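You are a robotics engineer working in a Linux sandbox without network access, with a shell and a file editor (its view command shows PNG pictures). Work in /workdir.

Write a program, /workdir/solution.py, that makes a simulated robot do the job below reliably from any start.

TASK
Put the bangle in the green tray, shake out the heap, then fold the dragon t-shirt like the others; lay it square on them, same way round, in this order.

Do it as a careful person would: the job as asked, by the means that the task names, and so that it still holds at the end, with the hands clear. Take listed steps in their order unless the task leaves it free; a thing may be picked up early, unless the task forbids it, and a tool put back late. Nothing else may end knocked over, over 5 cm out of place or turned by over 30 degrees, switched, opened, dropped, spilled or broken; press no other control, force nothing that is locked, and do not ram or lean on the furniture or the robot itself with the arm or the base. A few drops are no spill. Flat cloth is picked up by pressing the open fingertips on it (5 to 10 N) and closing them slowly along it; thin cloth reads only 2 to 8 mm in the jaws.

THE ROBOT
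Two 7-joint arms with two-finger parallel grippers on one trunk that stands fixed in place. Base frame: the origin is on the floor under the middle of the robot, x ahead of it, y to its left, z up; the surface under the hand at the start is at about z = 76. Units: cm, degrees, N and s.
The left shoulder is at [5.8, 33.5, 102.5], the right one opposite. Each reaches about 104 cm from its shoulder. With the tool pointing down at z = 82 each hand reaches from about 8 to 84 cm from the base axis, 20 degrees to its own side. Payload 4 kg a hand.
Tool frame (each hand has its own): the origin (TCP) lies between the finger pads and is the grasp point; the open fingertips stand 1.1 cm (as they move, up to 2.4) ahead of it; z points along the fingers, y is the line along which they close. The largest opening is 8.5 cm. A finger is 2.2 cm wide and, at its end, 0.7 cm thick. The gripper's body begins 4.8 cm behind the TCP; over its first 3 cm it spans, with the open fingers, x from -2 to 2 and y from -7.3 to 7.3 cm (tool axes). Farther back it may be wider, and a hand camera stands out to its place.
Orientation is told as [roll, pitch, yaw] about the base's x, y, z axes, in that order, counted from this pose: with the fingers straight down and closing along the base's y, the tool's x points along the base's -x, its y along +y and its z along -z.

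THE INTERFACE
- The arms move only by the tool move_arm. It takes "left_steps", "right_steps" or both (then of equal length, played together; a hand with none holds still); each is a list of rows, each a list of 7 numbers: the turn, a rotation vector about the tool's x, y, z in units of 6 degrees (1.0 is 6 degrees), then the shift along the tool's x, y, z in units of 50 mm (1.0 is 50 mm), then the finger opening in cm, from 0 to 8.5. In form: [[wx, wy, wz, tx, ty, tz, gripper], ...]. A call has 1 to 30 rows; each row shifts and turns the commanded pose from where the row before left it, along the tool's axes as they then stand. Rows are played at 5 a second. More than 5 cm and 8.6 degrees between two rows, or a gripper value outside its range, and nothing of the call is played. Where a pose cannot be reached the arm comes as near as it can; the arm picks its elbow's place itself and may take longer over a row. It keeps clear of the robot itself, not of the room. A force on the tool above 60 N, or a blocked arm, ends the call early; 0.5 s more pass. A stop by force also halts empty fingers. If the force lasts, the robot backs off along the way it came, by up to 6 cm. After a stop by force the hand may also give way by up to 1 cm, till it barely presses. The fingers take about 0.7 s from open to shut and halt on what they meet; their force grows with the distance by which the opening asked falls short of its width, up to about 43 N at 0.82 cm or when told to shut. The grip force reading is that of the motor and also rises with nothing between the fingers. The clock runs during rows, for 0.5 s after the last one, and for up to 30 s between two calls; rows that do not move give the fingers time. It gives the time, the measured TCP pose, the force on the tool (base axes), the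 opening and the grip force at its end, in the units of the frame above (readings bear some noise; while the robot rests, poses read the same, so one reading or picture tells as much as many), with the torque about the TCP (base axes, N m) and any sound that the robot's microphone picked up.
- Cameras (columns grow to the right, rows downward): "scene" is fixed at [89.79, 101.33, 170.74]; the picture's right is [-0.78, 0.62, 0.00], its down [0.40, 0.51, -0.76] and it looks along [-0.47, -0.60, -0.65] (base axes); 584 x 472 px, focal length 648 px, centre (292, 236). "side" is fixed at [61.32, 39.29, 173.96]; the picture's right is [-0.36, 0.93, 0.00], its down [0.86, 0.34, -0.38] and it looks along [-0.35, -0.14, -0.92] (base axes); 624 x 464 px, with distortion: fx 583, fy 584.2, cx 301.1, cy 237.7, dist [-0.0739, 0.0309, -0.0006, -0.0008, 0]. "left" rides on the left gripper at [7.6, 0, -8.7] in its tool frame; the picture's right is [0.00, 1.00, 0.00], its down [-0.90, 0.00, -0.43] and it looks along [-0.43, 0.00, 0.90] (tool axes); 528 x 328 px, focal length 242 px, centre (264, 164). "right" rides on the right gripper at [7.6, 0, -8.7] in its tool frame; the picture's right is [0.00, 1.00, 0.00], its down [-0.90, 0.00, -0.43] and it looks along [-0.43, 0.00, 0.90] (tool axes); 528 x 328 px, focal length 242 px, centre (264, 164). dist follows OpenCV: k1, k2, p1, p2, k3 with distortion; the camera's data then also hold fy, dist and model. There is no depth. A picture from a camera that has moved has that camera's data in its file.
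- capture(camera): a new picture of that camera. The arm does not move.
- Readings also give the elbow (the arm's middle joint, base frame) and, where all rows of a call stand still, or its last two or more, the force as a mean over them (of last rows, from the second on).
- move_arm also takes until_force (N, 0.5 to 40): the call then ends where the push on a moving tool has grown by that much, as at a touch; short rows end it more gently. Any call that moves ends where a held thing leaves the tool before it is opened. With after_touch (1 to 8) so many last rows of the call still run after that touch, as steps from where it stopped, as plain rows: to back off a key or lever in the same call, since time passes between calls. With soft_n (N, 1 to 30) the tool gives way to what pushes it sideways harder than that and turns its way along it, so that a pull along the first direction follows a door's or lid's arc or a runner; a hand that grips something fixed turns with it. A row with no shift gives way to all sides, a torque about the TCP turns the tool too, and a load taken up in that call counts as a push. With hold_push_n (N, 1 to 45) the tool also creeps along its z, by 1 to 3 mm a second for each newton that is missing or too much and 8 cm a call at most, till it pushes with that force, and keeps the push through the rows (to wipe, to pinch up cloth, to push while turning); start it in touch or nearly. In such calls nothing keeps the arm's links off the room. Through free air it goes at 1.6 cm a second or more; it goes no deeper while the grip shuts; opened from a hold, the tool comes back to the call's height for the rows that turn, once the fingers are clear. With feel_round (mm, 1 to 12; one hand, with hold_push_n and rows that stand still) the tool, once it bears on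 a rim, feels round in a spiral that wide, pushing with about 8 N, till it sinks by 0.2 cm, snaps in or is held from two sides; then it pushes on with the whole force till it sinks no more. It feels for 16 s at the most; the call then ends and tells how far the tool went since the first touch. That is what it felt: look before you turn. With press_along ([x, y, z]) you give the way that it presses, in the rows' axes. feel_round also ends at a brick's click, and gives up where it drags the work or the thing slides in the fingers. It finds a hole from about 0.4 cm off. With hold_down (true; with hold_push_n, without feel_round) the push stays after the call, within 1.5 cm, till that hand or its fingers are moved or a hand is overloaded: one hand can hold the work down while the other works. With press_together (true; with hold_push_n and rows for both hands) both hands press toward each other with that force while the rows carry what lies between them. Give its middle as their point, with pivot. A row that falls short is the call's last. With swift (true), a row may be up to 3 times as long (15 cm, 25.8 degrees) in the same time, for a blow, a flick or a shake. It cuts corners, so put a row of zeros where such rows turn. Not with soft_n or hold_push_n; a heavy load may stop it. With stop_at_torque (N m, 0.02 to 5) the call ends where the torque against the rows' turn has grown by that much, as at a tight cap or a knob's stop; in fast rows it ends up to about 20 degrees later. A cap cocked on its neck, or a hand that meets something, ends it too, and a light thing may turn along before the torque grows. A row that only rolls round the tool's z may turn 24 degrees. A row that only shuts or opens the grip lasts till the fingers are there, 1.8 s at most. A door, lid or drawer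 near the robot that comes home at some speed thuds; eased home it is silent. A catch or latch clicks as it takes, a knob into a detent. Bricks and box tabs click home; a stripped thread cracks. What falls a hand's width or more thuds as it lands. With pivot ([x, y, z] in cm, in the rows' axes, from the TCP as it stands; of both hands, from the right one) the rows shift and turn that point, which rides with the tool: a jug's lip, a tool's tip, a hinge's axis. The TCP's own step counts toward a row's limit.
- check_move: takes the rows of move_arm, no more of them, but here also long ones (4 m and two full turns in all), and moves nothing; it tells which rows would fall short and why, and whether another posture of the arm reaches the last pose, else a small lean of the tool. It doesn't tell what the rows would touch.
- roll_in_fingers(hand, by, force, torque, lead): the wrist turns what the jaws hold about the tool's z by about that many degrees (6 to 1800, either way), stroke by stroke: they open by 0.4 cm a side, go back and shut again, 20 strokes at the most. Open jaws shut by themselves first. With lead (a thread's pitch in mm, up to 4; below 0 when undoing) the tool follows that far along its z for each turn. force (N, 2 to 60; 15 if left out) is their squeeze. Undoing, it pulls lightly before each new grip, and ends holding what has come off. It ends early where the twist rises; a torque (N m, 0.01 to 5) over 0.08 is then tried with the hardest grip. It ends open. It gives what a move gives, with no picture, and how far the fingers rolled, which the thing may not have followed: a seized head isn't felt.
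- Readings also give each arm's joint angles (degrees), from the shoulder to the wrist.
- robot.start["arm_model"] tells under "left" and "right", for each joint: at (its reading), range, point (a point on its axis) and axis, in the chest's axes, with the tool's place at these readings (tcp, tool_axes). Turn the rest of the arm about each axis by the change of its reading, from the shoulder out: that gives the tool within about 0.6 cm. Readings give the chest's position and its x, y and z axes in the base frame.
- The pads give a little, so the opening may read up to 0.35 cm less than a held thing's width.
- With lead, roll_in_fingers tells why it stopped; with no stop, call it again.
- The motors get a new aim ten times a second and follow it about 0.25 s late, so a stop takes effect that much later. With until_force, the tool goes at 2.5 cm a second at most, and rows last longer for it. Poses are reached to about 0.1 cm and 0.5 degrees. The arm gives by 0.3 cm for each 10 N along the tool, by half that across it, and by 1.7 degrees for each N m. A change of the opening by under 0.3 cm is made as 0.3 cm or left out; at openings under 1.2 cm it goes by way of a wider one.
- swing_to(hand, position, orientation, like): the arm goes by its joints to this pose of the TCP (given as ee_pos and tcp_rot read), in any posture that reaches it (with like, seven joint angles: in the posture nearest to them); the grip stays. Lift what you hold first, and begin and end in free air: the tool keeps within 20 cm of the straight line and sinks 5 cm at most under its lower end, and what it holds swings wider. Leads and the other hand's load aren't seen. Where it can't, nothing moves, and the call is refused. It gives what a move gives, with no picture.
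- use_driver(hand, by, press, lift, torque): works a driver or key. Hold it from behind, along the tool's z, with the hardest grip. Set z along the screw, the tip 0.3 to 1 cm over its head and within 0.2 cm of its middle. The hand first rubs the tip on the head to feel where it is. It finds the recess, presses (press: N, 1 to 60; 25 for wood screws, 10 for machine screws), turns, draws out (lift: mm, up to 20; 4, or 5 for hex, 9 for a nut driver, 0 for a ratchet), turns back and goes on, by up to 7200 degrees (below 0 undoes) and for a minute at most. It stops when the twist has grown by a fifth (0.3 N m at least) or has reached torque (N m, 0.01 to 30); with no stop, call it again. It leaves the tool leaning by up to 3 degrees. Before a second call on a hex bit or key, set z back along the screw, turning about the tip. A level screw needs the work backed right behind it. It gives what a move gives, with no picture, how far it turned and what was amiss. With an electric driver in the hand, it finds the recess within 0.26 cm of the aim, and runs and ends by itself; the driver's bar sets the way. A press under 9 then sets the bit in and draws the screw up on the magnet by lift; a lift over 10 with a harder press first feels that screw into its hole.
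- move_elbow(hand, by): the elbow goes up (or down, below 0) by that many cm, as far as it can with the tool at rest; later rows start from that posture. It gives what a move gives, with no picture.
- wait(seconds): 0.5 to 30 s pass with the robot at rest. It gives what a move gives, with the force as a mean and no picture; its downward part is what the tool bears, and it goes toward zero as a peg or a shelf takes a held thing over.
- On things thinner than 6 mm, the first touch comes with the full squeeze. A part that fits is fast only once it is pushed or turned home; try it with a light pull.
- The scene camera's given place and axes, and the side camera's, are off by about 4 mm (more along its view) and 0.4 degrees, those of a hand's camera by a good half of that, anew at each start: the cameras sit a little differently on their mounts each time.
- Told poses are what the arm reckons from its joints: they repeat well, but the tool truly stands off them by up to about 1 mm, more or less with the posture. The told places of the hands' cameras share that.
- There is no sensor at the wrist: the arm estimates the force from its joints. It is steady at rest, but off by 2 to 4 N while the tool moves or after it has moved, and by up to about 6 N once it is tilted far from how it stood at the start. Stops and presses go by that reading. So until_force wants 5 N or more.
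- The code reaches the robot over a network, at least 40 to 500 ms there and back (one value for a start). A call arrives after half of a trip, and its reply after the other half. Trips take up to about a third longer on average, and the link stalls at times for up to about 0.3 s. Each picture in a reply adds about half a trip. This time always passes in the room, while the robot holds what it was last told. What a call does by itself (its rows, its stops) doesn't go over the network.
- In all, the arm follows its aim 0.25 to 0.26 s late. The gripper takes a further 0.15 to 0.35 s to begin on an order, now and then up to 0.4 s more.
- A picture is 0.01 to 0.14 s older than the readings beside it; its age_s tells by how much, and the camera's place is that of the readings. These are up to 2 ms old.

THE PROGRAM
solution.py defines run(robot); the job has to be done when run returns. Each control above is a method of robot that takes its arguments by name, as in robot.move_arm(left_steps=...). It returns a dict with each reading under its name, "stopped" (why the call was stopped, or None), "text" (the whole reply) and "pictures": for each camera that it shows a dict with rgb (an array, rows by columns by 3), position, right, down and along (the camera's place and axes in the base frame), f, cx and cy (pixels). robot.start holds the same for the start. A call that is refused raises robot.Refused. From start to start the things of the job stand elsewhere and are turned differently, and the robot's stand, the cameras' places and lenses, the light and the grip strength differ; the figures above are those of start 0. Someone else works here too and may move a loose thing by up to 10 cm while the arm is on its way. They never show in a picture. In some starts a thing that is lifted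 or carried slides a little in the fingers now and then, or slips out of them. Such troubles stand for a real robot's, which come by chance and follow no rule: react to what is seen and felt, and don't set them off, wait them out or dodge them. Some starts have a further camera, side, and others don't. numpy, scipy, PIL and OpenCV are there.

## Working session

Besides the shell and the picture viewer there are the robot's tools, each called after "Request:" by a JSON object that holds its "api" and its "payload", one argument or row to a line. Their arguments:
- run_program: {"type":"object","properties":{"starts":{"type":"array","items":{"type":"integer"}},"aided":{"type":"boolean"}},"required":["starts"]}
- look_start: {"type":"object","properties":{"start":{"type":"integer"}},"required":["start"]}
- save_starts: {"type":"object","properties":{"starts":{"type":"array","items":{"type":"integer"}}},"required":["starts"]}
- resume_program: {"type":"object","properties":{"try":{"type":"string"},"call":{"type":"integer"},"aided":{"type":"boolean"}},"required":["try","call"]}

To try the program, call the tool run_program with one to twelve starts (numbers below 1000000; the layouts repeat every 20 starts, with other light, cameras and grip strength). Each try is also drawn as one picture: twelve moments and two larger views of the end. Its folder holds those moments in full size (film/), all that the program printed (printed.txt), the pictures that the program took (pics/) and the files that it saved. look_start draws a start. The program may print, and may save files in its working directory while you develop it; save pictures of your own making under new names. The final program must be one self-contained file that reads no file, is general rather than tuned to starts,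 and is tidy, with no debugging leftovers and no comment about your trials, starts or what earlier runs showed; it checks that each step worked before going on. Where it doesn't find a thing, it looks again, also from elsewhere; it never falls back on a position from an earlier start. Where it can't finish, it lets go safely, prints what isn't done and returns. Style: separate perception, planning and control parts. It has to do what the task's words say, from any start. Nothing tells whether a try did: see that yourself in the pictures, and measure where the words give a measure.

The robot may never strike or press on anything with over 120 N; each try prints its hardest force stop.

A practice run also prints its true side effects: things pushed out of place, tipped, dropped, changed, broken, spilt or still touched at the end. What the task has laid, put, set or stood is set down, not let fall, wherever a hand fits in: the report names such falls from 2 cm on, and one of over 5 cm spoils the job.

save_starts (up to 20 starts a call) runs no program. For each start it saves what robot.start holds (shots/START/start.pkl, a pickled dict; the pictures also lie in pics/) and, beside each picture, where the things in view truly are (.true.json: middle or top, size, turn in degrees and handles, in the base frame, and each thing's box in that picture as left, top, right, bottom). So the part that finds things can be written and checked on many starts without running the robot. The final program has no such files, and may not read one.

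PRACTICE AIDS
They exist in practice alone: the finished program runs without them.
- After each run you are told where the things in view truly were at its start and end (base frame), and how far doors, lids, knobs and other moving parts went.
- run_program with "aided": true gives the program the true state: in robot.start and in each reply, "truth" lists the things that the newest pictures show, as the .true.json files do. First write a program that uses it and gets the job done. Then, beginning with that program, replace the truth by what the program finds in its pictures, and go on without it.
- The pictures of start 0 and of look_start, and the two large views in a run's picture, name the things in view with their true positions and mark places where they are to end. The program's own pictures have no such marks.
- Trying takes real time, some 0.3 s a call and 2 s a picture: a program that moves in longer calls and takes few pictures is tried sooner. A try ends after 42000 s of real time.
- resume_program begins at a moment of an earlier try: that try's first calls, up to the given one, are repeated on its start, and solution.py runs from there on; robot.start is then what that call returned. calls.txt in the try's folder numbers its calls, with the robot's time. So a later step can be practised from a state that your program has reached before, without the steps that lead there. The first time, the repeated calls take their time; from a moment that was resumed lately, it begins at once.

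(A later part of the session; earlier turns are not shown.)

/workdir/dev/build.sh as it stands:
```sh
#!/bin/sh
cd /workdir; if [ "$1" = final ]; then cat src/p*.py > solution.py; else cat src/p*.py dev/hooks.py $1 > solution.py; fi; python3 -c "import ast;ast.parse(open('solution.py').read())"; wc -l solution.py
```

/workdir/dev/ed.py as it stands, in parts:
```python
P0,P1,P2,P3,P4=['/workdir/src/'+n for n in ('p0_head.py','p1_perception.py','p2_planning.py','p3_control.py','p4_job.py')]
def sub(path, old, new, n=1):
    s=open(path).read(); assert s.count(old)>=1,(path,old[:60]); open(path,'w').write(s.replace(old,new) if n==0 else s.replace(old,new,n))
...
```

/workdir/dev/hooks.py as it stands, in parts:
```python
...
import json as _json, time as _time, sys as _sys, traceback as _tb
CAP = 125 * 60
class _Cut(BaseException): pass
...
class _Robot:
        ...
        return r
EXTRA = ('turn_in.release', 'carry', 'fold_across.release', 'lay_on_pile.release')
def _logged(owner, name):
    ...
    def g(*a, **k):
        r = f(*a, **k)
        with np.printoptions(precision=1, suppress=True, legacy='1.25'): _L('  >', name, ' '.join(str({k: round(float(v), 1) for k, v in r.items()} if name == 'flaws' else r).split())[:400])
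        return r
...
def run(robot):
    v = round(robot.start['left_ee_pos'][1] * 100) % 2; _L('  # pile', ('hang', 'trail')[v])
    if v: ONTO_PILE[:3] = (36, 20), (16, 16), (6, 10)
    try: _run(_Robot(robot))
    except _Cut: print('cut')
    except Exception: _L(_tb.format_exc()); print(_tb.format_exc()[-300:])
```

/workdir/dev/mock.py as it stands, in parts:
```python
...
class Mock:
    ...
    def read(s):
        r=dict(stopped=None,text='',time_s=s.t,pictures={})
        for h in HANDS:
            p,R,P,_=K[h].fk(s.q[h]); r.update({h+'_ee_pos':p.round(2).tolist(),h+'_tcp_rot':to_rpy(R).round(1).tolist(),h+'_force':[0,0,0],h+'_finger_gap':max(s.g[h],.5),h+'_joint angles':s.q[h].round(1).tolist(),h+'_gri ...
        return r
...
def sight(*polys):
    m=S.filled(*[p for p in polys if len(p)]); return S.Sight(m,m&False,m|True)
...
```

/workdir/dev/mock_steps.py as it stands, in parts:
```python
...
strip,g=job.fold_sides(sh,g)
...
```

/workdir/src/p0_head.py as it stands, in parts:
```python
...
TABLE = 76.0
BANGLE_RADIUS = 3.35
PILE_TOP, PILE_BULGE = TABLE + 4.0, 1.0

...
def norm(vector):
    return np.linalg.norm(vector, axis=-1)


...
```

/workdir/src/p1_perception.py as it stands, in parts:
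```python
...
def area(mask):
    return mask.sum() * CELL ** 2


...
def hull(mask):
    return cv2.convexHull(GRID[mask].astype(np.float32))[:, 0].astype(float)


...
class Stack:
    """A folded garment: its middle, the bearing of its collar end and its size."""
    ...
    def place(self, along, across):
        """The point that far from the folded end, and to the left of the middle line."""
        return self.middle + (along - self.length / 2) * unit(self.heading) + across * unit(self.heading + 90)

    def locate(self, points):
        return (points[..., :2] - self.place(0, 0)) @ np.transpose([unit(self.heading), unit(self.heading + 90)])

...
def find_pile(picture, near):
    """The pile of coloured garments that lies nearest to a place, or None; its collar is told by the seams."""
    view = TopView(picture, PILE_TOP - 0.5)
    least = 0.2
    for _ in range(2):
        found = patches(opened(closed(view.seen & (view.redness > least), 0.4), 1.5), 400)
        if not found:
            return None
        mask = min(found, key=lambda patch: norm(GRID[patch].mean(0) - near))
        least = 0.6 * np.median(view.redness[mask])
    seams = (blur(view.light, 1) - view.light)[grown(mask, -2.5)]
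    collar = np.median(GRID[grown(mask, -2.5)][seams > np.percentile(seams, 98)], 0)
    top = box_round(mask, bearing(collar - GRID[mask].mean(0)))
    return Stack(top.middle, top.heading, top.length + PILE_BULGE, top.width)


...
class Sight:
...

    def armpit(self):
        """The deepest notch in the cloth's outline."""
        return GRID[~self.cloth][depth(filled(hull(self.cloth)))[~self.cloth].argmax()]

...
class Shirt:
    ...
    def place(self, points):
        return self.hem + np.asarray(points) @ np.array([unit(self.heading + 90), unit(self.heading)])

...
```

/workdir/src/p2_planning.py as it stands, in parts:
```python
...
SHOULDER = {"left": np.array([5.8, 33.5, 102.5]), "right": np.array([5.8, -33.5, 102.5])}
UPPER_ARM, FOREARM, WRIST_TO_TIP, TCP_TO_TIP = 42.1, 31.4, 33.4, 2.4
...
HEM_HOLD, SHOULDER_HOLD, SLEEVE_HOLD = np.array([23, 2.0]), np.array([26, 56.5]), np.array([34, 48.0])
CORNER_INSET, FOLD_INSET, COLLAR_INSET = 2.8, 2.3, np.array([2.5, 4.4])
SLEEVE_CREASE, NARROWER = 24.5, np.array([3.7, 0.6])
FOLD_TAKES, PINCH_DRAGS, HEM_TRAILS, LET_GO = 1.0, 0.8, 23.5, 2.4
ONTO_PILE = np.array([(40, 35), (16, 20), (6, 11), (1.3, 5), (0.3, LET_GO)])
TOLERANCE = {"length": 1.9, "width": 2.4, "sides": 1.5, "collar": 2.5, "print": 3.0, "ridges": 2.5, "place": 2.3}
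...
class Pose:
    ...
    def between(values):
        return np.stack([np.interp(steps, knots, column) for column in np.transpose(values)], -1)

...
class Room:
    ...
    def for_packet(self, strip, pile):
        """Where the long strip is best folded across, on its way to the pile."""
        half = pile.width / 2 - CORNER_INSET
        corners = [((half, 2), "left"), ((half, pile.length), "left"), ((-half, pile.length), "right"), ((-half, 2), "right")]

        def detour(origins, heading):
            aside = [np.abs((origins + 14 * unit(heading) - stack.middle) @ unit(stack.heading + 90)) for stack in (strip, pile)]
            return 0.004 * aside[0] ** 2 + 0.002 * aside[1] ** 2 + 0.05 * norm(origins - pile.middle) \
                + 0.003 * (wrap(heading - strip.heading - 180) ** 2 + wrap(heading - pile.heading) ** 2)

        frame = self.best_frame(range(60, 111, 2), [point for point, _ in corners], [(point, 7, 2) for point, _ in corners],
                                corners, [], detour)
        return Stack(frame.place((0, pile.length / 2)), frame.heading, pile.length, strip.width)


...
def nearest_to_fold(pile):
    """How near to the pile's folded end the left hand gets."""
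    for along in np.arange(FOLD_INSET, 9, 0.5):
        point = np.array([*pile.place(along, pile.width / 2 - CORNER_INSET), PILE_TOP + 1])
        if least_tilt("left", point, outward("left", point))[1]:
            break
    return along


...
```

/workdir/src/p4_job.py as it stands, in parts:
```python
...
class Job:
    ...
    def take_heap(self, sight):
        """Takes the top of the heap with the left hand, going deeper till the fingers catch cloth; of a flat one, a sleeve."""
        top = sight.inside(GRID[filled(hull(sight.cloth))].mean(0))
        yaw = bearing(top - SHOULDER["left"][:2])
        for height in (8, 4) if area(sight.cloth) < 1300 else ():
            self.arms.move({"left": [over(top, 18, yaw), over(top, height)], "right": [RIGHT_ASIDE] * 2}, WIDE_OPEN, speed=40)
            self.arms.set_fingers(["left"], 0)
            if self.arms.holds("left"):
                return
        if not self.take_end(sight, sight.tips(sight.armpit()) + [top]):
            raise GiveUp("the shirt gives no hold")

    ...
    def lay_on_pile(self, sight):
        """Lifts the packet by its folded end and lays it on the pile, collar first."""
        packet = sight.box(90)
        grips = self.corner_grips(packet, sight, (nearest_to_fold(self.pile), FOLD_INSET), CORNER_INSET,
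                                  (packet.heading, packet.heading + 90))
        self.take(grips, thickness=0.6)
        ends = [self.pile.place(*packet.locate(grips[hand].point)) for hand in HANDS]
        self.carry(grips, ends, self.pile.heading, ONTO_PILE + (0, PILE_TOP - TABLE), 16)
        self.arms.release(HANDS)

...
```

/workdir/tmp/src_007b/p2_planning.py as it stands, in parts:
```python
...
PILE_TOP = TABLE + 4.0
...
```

View /workdir/tmp/m.png

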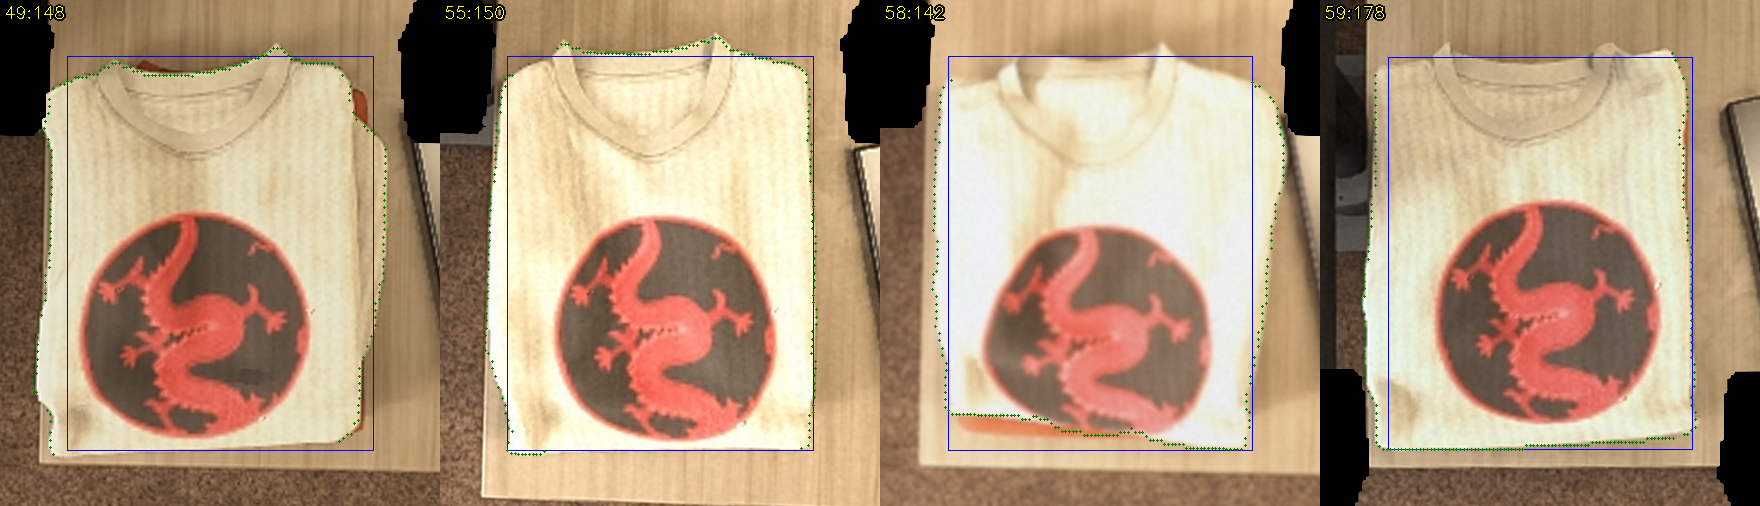

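```bash
cd /workdir; for s in 58 57 53 55; do echo == $s; grep -h "find_pile" runs/015_start$s/log.txt | tail -1; grep -h -B2 "lay_on_pile" runs/015_start$s/log.txt | grep -v " cap \|flaws\|untid\|^--" | sed -E 's/^[0-9]+ \[[0-9]+\] t=[0-9.]+ //' | cut -c1-330; done
```

```text
== 58
  > find_pile Stack(middle=array([ 55.2, -50.4]), heading=91.06978952884674, length=35.80275047708512, width=27.716842707073358)
  > box_round Stack(middle=array([60.6, -1.3]), heading=87.911255, length=35.29999510001392, width=28.66382966790348)
+4.7 stack_up.lay_on_pile.take.pinch 12 l[48.4,-11.1,85.5] F[0,-1,-1] g4.52 q[17,52,-43,80,25,47,34] r[71.6,-17.1,85.4] F[0,1,0] g4.52 q[17,61,11,42,-10,78,-12] 
+1.5 stack_up.lay_on_pile.take.pinch 4 l[48.8,-10.9,79.2] F[1,0,3] g4.56 q[18,57,-39,82,28,40,33] r[71.8,-16.9,79.0] F[0,-1,6] g4.56 q[17,65,10,45,-10,70,-11] 
+8.7 stack_up.lay_on_pile.take.pinch 5 l[49.0,-11.0,79.2] F[4,-1,8] g0.74 q[18,57,-39,82,28,39,33] r[71.8,-16.8,79.4] F[0,2,13] g0.86 q[17,64,10,46,-10,70,-11] 
+5.8 stack_up.lay_on_pile.carry 24 l[42.3,-59.4,82.9] F[2,-2,2] g0.7 q[69,83,3,30,38,-2,-21] r[66.7,-65.6,84.3] F[0,1,0] g0.66 q[-25,65,11,35,-9,81,32] 
+2.3 stack_up.lay_on_pile.release 3 l[42.4,-59.2,88.2] F[-1,-2,-4] g3.51 q[68,78,-4,33,41,2,-17] r[66.7,-65.7,90.2] F[1,-1,0] g3.47 q[-26,63,11,27,-9,90,31] 
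== 57
  > find_pile Stack(middle=array([ 55. , -45.8]), heading=91.3736070394516, length=35.862835886397995, width=27.797623441465877)
  > box_round Stack(middle=array([58.9, -0.4]), heading=89.24401, length=29.764125537611545, width=29.9566925642329)
+4.6 stack_up.lay_on_pile.take.pinch 13 l[46.5,-11.7,85.2] F[0,0,-1] g4.52 q[18,47,-34,89,9,34,45] r[71.0,-12.6,85.5] F[-1,0,0] g4.49 q[20,62,8,38,-7,80,-15] 
+1.6 stack_up.lay_on_pile.take.pinch 4 l[46.8,-11.7,79.2] F[-1,1,6] g4.59 q[19,53,-32,91,11,26,45] r[71.0,-12.7,78.9] F[0,2,4] g4.52 q[20,65,8,44,-8,71,-15] 
+7.5 stack_up.lay_on_pile.take.pinch 5 l[47.1,-11.7,79.4] F[4,1,10] g0.85 q[19,52,-32,91,11,26,45] r[71.1,-12.6,79.1] F[-2,1,9] g0.75 q[20,66,8,43,-8,72,-14] 
+7.0 stack_up.lay_on_pile.carry 30 l[41.7,-59.0,83.2] F[-1,2,2] g0.65 q[67,82,-6,30,24,4,2] r[67.3,-60.3,84.7] F[-1,1,1] g0.68 q[-21,60,9,44,-8,76,29] 
+2.4 stack_up.lay_on_pile.carry 1 l[42.4,-59.1,83.1] F[-3,1,2] g0.61 q[68,83,-1,29,22,2,-1] r[67.6,-60.3,84.8] F[-1,1,-1] g0.68 q[-21,61,9,43,-8,76,29] 
+3.2 stack_up.lay_on_pile.release 3 l[42.5,-59.1,88.8] F[-3,2,-1] g3.54 q[67,78,-5,31,23,6,2] r[67.6,-60.4,90.8] F[-1,0,-1] g3.47 q[-22,59,9,35,-8,86,28] 
== 53
  > find_pile Stack(middle=array([ 55.1, -35.9]), heading=91.41381692886353, length=36.21577934412929, width=28.002696819635606)
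  > box_round Stack(middle=array([62.9, 8.4]), heading=81.89279, length=31.492839470207695, width=29.48487609871228)
+4.5 stack_up.lay_on_pile.take.pinch 12 l[49.6,-2.4,85.1] F[-1,-2,2] g4.52 q[12,43,-24,91,-10,40,76] r[72.7,-6.1,85.4] F[0,2,0] g4.52 q[26,66,11,31,-7,80,-28] 
+1.6 stack_up.lay_on_pile.take.pinch 4 l[49.5,-2.4,79.2] F[0,-1,7] g4.52 q[12,49,-24,94,-9,31,78] r[72.9,-5.9,79.0] F[-2,1,4] g4.55 q[26,69,10,36,-8,72,-28] 
+7.9 stack_up.lay_on_pile.take.pinch 5 l[49.9,-2.4,79.4] F[5,0,12] g0.85 q[12,49,-24,93,-9,32,78] r[72.9,-5.7,79.1] F[-1,4,8] g0.76 q[26,69,10,36,-8,71,-28] 
+7.0 stack_up.lay_on_pile.carry 30 l[42.4,-49.8,84.0] F[1,1,2] g0.72 q[64,69,-6,46,12,18,15] r[67.1,-50.6,85.2] F[-2,2,0] g0.72 q[-12,54,8,56,-6,70,21] 
+2.3 stack_up.lay_on_pile.carry 1 l[42.9,-50.2,83.9] F[0,1,2] g0.72 q[64,70,-7,43,12,21,16] r[67.5,-50.6,84.7] F[0,1,-2] g0.72 q[-13,55,8,56,-7,70,21] 
+3.4 stack_up.lay_on_pile.release 3 l[43.0,-50.2,89.9] F[0,0,1] g3.53 q[63,66,-8,40,11,27,17] r[67.5,-50.6,90.8] F[0,1,-2] g3.53 q[-13,52,8,50,-6,78,20] 
== 55
  > find_pile Stack(middle=array([ 44.3, -37.4]), heading=91.89921271800995, length=35.85326125189279, width=27.83501225509076)
  > box_round Stack(middle=array([51.7, 9.5]), heading=81.14297, length=36.42361247657739, width=28.6519776015729)
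+3.7 stack_up.lay_on_pile.take.pinch 12 l[38.0,-3.7,85.3] F[-1,1,1] g4.48 q[18,37,-34,104,11,35,46] r[60.6,-7.2,85.4] F[-1,0,2] g4.52 q[28,50,7,66,-6,65,-30] 
+1.5 stack_up.lay_on_pile.take.pinch 4 l[38.2,-3.8,79.1] F[-1,1,8] g4.52 q[20,43,-29,107,14,25,45] r[60.8,-7.2,79.0] F[1,0,8] g4.56 q[28,54,6,69,-6,57,-29] 
+4.0 stack_up.lay_on_pile.take.pinch 5 l[38.4,-3.8,79.2] F[4,-2,10] g0.76 q[21,43,-29,107,14,25,45] r[60.8,-7.1,79.2] F[-1,2,15] g0.84 q[28,54,6,70,-7,56,-29] 
+5.5 stack_up.lay_on_pile.carry 23 l[32.5,-51.0,83.4] F[-1,3,2] g0.65 q[70,65,-5,59,25,6,-6] r[55.9,-51.9,84.4] F[-2,1,3] g0.76 q[-16,42,8,84,-6,55,27] 
+2.4 stack_up.lay_on_pile.release 3 l[32.6,-51.0,89.2] F[-2,1,-2] g3.57 q[68,60,-10,57,25,13,-3] r[55.9,-51.9,90.4] F[0,0,2] g3.5 q[-16,38,9,80,-5,63,26] 
```

```bash
cd /workdir; python3 - <<'E'
import re,glob,numpy as np
rows=[]
for f in glob.glob('runs/*/log.txt'):
    for l in open(f):
        m=re.findall(r' ([lr])(\[[^]]*\]) F\[[^]]*\] g[\d.]+ q(\[[^]]*\])',l)
        for h,p,q in m:
            p=np.array(eval(p)); q=eval(q); d=np.linalg.norm(p-[5.8,33.5 if h=='l' else -33.5,102.5])
            rows.append((abs(q[3]),round(d,1),h,q,f[5:17],l.split()[4],l[l.find('as far'):][:110].strip() if 'as far' in l else ''))
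rows.sort(key=lambda r:r[0])
for r in rows[:22]: print(r)
E
```

```text
(1, np.float64(66.5), 'r', [60, 66, -11, 1, 16, 115, -23], '007_start0/l', 'open_out.put_down.release', 'as far as the arm can: row 2 (row 2: joint 4 at its end (1 is at the shoulder); short by 1.3 cm and 0.0 degree')
(1, np.float64(66.5), 'r', [60, 66, -11, 1, 16, 115, -23], '007_start0/l', 'put_down.release', 'as far as the arm can: row 2 (row 2: joint 4 at its end (1 is at the shoulder); short by 1.7 cm and 0.0 degree')
(2, np.float64(65.2), 'l', [-45, 26, 53, 2, -53, 117, -22], '007_start19/', 'open_out.lay_by_side.hang_up.stretch', '')
(2, np.float64(65.8), 'l', [-45, 27, 62, 2, -62, 116, -22], '007_start19/', 'open_out.lay_by_side.hang_up.stretch', '')
(2, np.float64(75.5), 'l', [-17, 69, 24, 2, -18, 98, -18], '007_start0/l', 'open_out.lay_by_side.hang_up.pinch', 'as far as the arm can: row 6 (row 6: joint 4 at its end (1 is at the shoulder); short by 1.7 cm and 1.0 degree')
(2, np.float64(66.5), 'r', [60, 68, 4, 2, 1, 115, -22], '007_start0/l', 'open_out.lay_by_side.hang_up.pinch', 'as far as the arm can: row 6 (row 6: joint 4 at its end (1 is at the shoulder); short by 1.7 cm and 1.0 degree')
(2, np.float64(75.4), 'l', [-17, 68, 27, 2, -20, 98, -17], '007_start0/l', 'open_out.put_down.release', 'as far as the arm can: row 2 (row 2: joint 4 at its end (1 is at the shoulder); short by 1.3 cm and 0.0 degree')
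(2, np.float64(75.3), 'l', [-17, 67, 27, 2, -20, 99, -17], '007_start0/l', 'put_down.release', 'as far as the arm can: row 2 (row 2: joint 4 at its end (1 is at the shoulder); short by 1.7 cm and 0.0 degree')
(2, np.float64(75.2), 'l', [9, 73, 29, 2, -16, 99, -64], '007_start12/', 'open_out.take_end', '')
(4, np.float64(63.8), 'l', [10, 40, -4, 4, 2, 118, -2], '007_start10/', 'put_down.release', 'as far as the arm can: row 2 (row 2: joint 6 at its end (1 is at the shoulder); short by 2.4 cm and 0.0 degree')
(4, np.float64(63.6), 'l', [-3, 42, -6, 4, 15, 119, -5], '007_start8/l', 'open_out.spread.hang_up.pinch', 'as far as the arm can: row 2 (row 2: joint 6 at its end (1 is at the shoulder); short by 0.6 cm and 1.0 degree')
(4, np.float64(63.7), 'l', [-3, 42, -6, 4, 15, 119, -5], '007_start8/l', 'put_down.release', 'as far as the arm can: row 2 (row 2: joint 6 at its end (1 is at the shoulder); short by 2.4 cm and 0.0 degree')
(5, np.float64(63.8), 'l', [10, 39, -4, 5, 2, 118, -2], '007_start10/', 'open_out.take_end', 'as far as the arm can: row 2 (row 2: joint 6 at its end (1 is at the shoulder); short by 3.6 cm and 3.0 degree')
(5, np.float64(63.8), 'l', [10, 39, -4, 5, 2, 118, -2], '007_start10/', 'open_out.put_down.release', 'as far as the arm can: row 2 (row 2: joint 6 at its end (1 is at the shoulder); short by 2.5 cm and 0.0 degree')
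(5, np.float64(63.6), 'l', [-3, 42, -6, 5, 15, 118, -6], '007_start8/l', 'open_out.put_down.release', 'as far as the arm can: row 2 (row 2: joint 6 at its end (1 is at the shoulder); short by 2.5 cm and 0.0 degree')
(7, np.float64(63.7), 'l', [-5, 47, 8, 7, -3, 117, -9], '007_start7/l', 'open_out.lay_by_side.hang_up.pinch', 'as far as the arm can: row 3 (row 3: joint 6 at its end (1 is at the shoulder); short by 2.1 cm and 2.0 degree')
(7, np.float64(63.7), 'l', [-5, 47, 8, 7, -3, 117, -9], '007_start7/l', 'open_out.put_down.release', 'as far as the arm can: row 2 (row 2: joint 6 at its end (1 is at the shoulder); short by 2.5 cm and 0.0 degree')
(7, np.float64(63.7), 'l', [-5, 47, 8, 7, -3, 117, -9], '007_start7/l', 'put_down.release', 'as far as the arm can: row 2 (row 2: joint 6 at its end (1 is at the shoulder); short by 2.5 cm and 0.0 degree')
(9, np.float64(62.2), 'l', [6, 28, 9, 9, -5, 118, -2], '007_start12/', 'open_out', '')
(10, np.float64(64.7), 'l', [-34, 22, 15, 10, -17, 112, -33], '007_start2/l', 'open_out.lay_by_side.hang_up.stretch', '')
(12, np.float64(61.9), 'l', [4, 26, -2, 12, 4, 116, -4], '007_start10/', 'open_out', '')
(12, np.float64(62.0), 'l', [6, 26, 12, 12, -8, 117, -2], '007_start3/l', 'open_out', '')
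```

```bash
cd /workdir; rm -rf tmp/src015; cp -r src tmp/src015; cd dev; cat ed.py mock_steps.py; cat mock.py | head -80; python3 - <<'E'
from ed import *
sub(P0,"PILE_TOP, PILE_BULGE = TABLE + 4.0, 1.0","PILE_TOP, PILE_BULGE = TABLE + 4.0, np.array([1.4, 0.5])")
sub(P1,"return Stack(top.middle, top.heading, top.length + PILE_BULGE, top.width)","return Stack(top.middle, top.heading, *(PILE_BULGE + (top.length, top.width)))")
sub(P1,'''    def armpit(self):''','''    def extent(self):
        corners = hull(self.cloth)
        return norm(corners[:, None] - corners).max()

    def armpit(self):''')
sub(P2,"2.8, 2.3, np.array([2.5, 4.4])","2.8, 2.3, np.array([4.5, 4.4])")
sub(P2,"24.5, np.array([3.7, 0.6])","24.5, np.array([4.4, 2.2])")
sub(P2,"FOLD_TAKES, PINCH_DRAGS, HEM_TRAILS, LET_GO = 1.0, 0.8, 23.5, 2.4","FOLD_TAKES, PINCH_DRAGS, HEM_TRAILS, CARRYING_LENGTHENS, LET_GO = 1.0, 0.8, 23.5, 1.4, 2.4")
sub(P2,"[(40, 35), (16, 20), (6, 11), (1.3, 5), (0.3, LET_GO)]","[(36, 19), (16, 15), (6, 10), (1.3, 5.5), (0.5, 3.1)]")
sub(P2,"        return Stack(frame.place((0, pile.length / 2)), frame.heading, pile.length, strip.width)","        length = pile.length - CARRYING_LENGTHENS\n        return Stack(frame.place((0, length / 2)), frame.heading, length, strip.width)")
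between(P2,"    for along in np.arange(FOLD_INSET, 9, 0.5):","    return along\n",'''    for along in np.arange(FOLD_INSET, 9, 0.2):
        point = np.array([*pile.place(along, pile.width / 2 - CORNER_INSET - PINCH_DRAGS), PILE_TOP + LET_GO])
        if norm(point - SHOULDER["left"]) < UPPER_ARM + FOREARM + WRIST_TO_TIP - 1.2:
            break
''')
sub(P4,"if area(sight.cloth) < 1300 else ()","if sight.extent() < 56 else ()")
sub(P4,"self.pile.place(*packet.locate(grips[hand].point)) for","self.pile.place(*packet.locate(grips[hand].point) - (0, PINCH_DRAGS)) for")
E
grep -n -A8 "def nearest_to_fold" ../src/p2_planning.py
```

```text
P0,P1,P2,P3,P4=['/workdir/src/'+n for n in ('p0_head.py','p1_perception.py','p2_planning.py','p3_control.py','p4_job.py')]
def sub(path, old, new, n=1):
    s=open(path).read(); assert s.count(old)>=1,(path,old[:60]); open(path,'w').write(s.replace(old,new) if n==0 else s.replace(old,new,n))
def between(path, a, b, new):
    s=open(path).read(); i=s.index(a); j=s.index(b,i) if b else len(s); open(path,'w').write(s[:i]+new+s[j:])
_p=A.pinch
def pinch(grips,*a,**k):
    _p(grips,*a,**k); t=tag()
    if os.environ.get('V'): m.out.append('\n   '+t[:12]+' '+' '.join('%s%s y%d l%s>%s'%(h[0],grips[h].point[:2].astype(int).tolist(),grips[h].yaw,grips[h].lean.astype(int).tolist(),A.pose(h).lean.astype(int).tolist()) for h in sorted(grips)))
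    if max(S.norm(g.lean-A.pose(h).lean) for h,g in grips.items())>3: m.out.append(' LEAN '+t)
A.pinch=pinch
for h in HANDS: A.swing(h,S.LOOKOUT[h])
job.search(lambda p:1,'x'); job.search(lambda p:1,'x',b); S.follow_tray=lambda p,c:c; job.search(lambda p:1,'x'); job.look()
job.table,job.room,job.pile=T,S.Room(T,pile,tray),pile; A.floor=job.room.floor; R=job.room
job.take_heap(sight(S.hull(T.heap)))
g=sight(R.for_line().place([(3,1),(15,-45),(3,-76),(-3,-76),(-15,-45),(-3,1)]))
seen=[g,g]; job.see_shirt=lambda:(job.look(),seen.pop(0))[1]
job.shake_out(); job.look()
f=R.for_spread(77); sh=S.Shirt(np.zeros(2),f.heading-138,-48); sh.crease=np.array([-24,0])@S.unit(sh.flap); sh.hem=f.place((39,0))-sh.place((-24,0))
g=sight(*sh.parts()); hold=S.side_holds(sh,g,R)
if not hold: m.out.append('  no side hold')
else: job.lay_by_side(*hold); job.look()
sh=R.for_shirt(pile.width); sh.crease=26; sh.face_up=True; g=sight(*sh.parts()); job.lay_by_side(*S.side_holds(sh,g,R)); job.look()
sh.face_up=False; assert S.ready_to_fold(sh,g,R,28.2,0)
sl=S.sleeve_fold(sh,g,R)
m.out.append('  head %d sleeve %s'%(sh.heading,sl and round(S.norm(sl[1]['right'][-1].point-sl[0]['right'].point))))
body=S.cut(S.cut(S.OUTLINE,S.unit(0),13.5),S.unit(180),25); st=S.Stack(sh.place((0,33.3)),sh.heading,66.7,pile.width-1); pk=R.for_packet(st,pile)
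seen=[sight(sh.place(body)),sight(st.corners()),sight(pk.corners())]
strip,g=job.fold_sides(sh,g)
keep=S.find_pile,S.find_on_pile,S.find_hem,S.untidiness
un=[0,5]
S.find_pile=lambda *a:pile; S.find_on_pile=lambda *a:sight(pile.corners()); S.find_hem=lambda p,l:np.array([l.place(l.length+1,9),l.place(l.length,-15)]); S.untidiness=lambda *a:(keep[3](*a),un.pop(0))[1]
job.shake_out=job.draw_out
try: job.fold_across(strip,g); job.stack_up(1); job.look()
finally: S.find_pile,S.find_on_pile,S.find_hem,S.untidiness=keep
"""kinematic dry run: no cloth, catches code errors, unreachable rows and arms that come near each other"""
import sys,os; os.environ['OMP_NUM_THREADS']='1'; sys.path.insert(0,'/workdir/dev')
from ik import ik,K,to_rpy,rpy,Rot,pickle,json,np,HANDS,reach
from view import S,load
def tag():
    f=sys._getframe(2); names=[]
    while f:
        if type(f.f_locals.get('self')).__name__ in ('Job','Arms') and f.f_code.co_name not in ('play','move','fold_shirt'): names.append(f.f_code.co_name)
        f=f.f_back
    return '.'.join(names[::-1])
class Mock:
    class Refused(Exception): pass
    def __init__(s,n):
        s.start=pickle.load(open(f'/workdir/shots/{n}/start.pkl','rb')); s.out=[]
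        s.q={h:np.array(s.start[h+'_joint angles']) for h in HANDS}; s.g={h:8.5 for h in HANDS}; s.t=0
    def read(s):
        r=dict(stopped=None,text='',time_s=s.t,pictures={})
        for h in HANDS:
            p,R,P,_=K[h].fk(s.q[h]); r.update({h+'_ee_pos':p.round(2).tolist(),h+'_tcp_rot':to_rpy(R).round(1).tolist(),h+'_force':[0,0,0],h+'_finger_gap':max(s.g[h],.5),h+'_joint angles':s.q[h].round(1).tolist(),h+'_grip_force':0,h+'_elbow':P[3].tolist()})
        return r
    def pts(s,h):
        p,R,P,_=K[h].fk(s.q[h]); c=[P[0],P[1],P[3],P[5],p-6*R[:,2]]
        return np.vstack([np.linspace(a,b,9) for a,b in zip(c,c[1:])])
    def swing_to(s,hand,position,orientation,like):
        s.q[hand],e,a,_=reach(hand,position,rpy(*orientation),np.array(like,float)); s.t+=8; return s.read()
    def move_arm(s,left_steps=None,right_steps=None,swift=False,**kw):
        rows={h:r for h,r in zip(HANDS,(left_steps,right_steps)) if r}; n=len(next(iter(rows.values()))); assert n<=30
        st={h:list(K[h].fk(s.q[h])[:2]) for h in rows}; worst=(0,); gap=99
        for k in range(n):
            for h in rows:
                r=np.array(rows[h][k]); m=3 if swift else 1; p,R=st[h]
                assert np.linalg.norm(r[:3])*6<=8.6*m and np.linalg.norm(r[3:6])<=m and 0<=r[6]<=8.5,r
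                p=p+R@r[3:6]*5; R=R@Rot.from_rotvec(r[:3]*6,degrees=True).as_matrix(); s.g[h]=r[6]; st[h]=[p,R]
                s.q[h],e,a,_=ik(h,p,R,s.q[h],15)
                if e>.5 or a>2: worst=max(worst,(float(round(e+a/4,1)),h[0],k,n,p.round().astype(int).tolist(),s.q[h].round().astype(int).tolist()))
            D=S.norm(s.pts('left')[:,None]-s.pts('right'))
            if D.min()<gap: gap=D.min(); i,j=np.unravel_index(D.argmin(),D.shape); where=f'row {k}/{n} links {i/9:.1f},{j/9:.1f} at {s.pts("left")[i].astype(int).tolist()} q{[s.q[h].astype(int).tolist()[:4] for h in HANDS]}'
        s.t+=n*.2+.7
        if worst[0]: s.out.append(f'  SHORT {tag()} {worst}')
        if gap<14: s.out.append(f'  NEAR {tag()} {gap:.1f} {where}')
        return s.read()
    def move_elbow(s,hand,by): return s.read()
    def wait(s,seconds): s.t+=seconds; return s.read()
    def capture(s,camera): s.t+=.3; return dict(pictures={camera:s.start['pictures'][camera]},stopped=None,text='')
def world(n):
    r=f'/workdir/runs/00{5+n//10}_start{n}'; P=load(r,'ref'); T=S.Table(P)
    tr={t['name']:t for p in P for t in p['meta']['truth']}
    T.taken&=S.norm(S.GRID-tr['bangle']['centre'][:2])>7; t=tr['bangle tray']; tray=S.Stack(np.array(t['top'][:2]),t['yaw'],12,12).corners()
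    T.taken=S.opened(T.taken,1)|S.filled(tray); T.top=(S.GRID[...,0]<104)&(S.GRID[...,0]>T.edge)
    return T,S.find_pile(load(r,'pile')[0],S.GRID[T.heap].mean(0)),np.array(tr['bangle']['centre'][:2]),tray
def sight(*polys):
    m=S.filled(*[p for p in polys if len(p)]); return S.Sight(m,m&False,m|True)
def main(n):
    m=Mock(n); job=S.Job(m); T,pile,b,tray=world(n); A=job.arms
    exec(open('/workdir/dev/mock_steps.py').read(),dict(globals(),**locals()))
    return f'{n} t={m.t:.0f}'+';'.join(m.out)+'\n'
def safe(n):
    try: return main(n)
    except Exception: import traceback; return f'{n} '+' '.join(traceback.format_exc()[-170:].split())+'\n'
if __name__=='__main__':
    from multiprocessing import Pool
    print(*Pool(os.cpu_count()).map(safe,[int(a) for a in sys.argv[1:]] or range(20)),sep='')
397:def nearest_to_fold(pile):
398-    """How near to the pile's folded end the left hand gets."""
399-    for along in np.arange(FOLD_INSET, 9, 0.2):
400-        point = np.array([*pile.place(along, pile.width / 2 - CORNER_INSET - PINCH_DRAGS), PILE_TOP + LET_GO])
401-        if norm(point - SHOULDER["left"]) < UPPER_ARM + FOREARM + WRIST_TO_TIP - 1.2:
402-            break
403-    return along
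404-
405-
```

```bash
cd /workdir; python3 - <<'E'
import sys; sys.path.insert(0,'dev')
from ed import *
H='/workdir/dev/hooks.py'
s=open(H).read()
if 'ONTO_PILE' in s:
    between(H,"    v = round(robot.start","    try: _run","")
    sub(H,"CAP = 125 * 60","CAP = 150 * 60")
    sub(H,"EXTRA = ('turn_in.release', 'carry', 'fold_across.release', 'lay_on_pile.release')","EXTRA = ('carry',)")
E
dev/build.sh; python3 dev/mock.py 2>&1 | cut -c1-420; V=1 python3 dev/mock.py 1 5 13 15 18 | grep "fold_across\|stack_up.lay" | cut -c1-200
```

```text
1576 solution.py
0 t=260  head -103 sleeve 15
1 t=262  head -105 sleeve 15; LEAN stack_up.undo
2 t=261  head -103 sleeve 11
3 t=261  head -111 sleeve 13
4 t=251  head -107 sleeve None
5 t=260  head -103 sleeve 15
6 t=261  head -103 sleeve 15; LEAN stack_up.undo
7 t=253  head -89 sleeve None
8 t=252  head -93 sleeve None
9 t=261  head -103 sleeve 15
10 t=261  head -101 sleeve 15; LEAN stack_up.undo
11 t=260  head -113 sleeve 15; LEAN stack_up.undo
12 t=254  head -87 sleeve None
13 t=252  head -87 sleeve None
14 t=253  head -91 sleeve None
15 t=260  head -113 sleeve 11
16 t=261  head -103 sleeve 15; LEAN stack_up.undo
17 t=253  head -85 sleeve None
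18 t=254  head -85 sleeve None
19 t=262  head -101 sleeve 15

   fold_across. l[50, -10] y-15 l[28, -7]>[27, -7] r[69, -15] y-15 l[0, 0]>[0, 0];
   stack_up.lay l[33, -19] y-93 l[-1, -19]>[-1, -19] r[55, -20] y-3 l[0, 0]>[0, 0];
   fold_across. l[51, -4] y-13 l[27, -6]>[27, -6] r[70, -9] y-13 l[0, 0]>[0, 0];
   stack_up.lay l[38, -9] y-95 l[-1, -18]>[-1, -18] r[60, -11] y-5 l[0, 0]>[0, 0];
   fold_across. l[59, -12] y-16 l[45, -13]>[45, -13] r[78, -11] y3 l[9, 0]>[9, 0];
   stack_up.lay l[47, -8] y-90 l[0, -25]>[0, -24] r[69, -8] y0 l[0, 0]>[0, 0];
   fold_across. l[45, -1] y-23 l[12, -5]>[12, -5] r[63, -9] y-23 l[0, 0]>[0, 0];
   stack_up.lay l[37, -9] y-95 l[-1, -17]>[-1, -17] r[59, -11] y-5 l[0, 0]>[0, 0];
   fold_across. l[61, -27] y-40 l[35, -30]>[36, -30] r[79, -25] y4 l[6, 0]>[6, 0];
   stack_up.lay l[47, -17] y-90 l[0, -22]>[0, -21] r[69, -21] y0 l[0, 0]>[0, 0];
```

```bash
cd /workdir; tail -8 solution.py
```

```text
for _o, _n in ((ShirtFit, 'best'), (Room, 'best_frame')): _logged(_o, _n)
for _n in 'side_holds box_round flaws untidiness far_crease near_crease find_pile find_bangle follow_tray find_hem over_hem tray_return'.split(): _logged(None, _n)
Mishap.__init__ = lambda s, *a: (_L('  ! Mishap', *a), Exception.__init__(s, *a))[1]
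_run = run
def run(robot):
    try: _run(_Robot(robot))
    except _Cut: print('cut')
    except Exception: _L(_tb.format_exc()); print(_tb.format_exc()[-300:])
```

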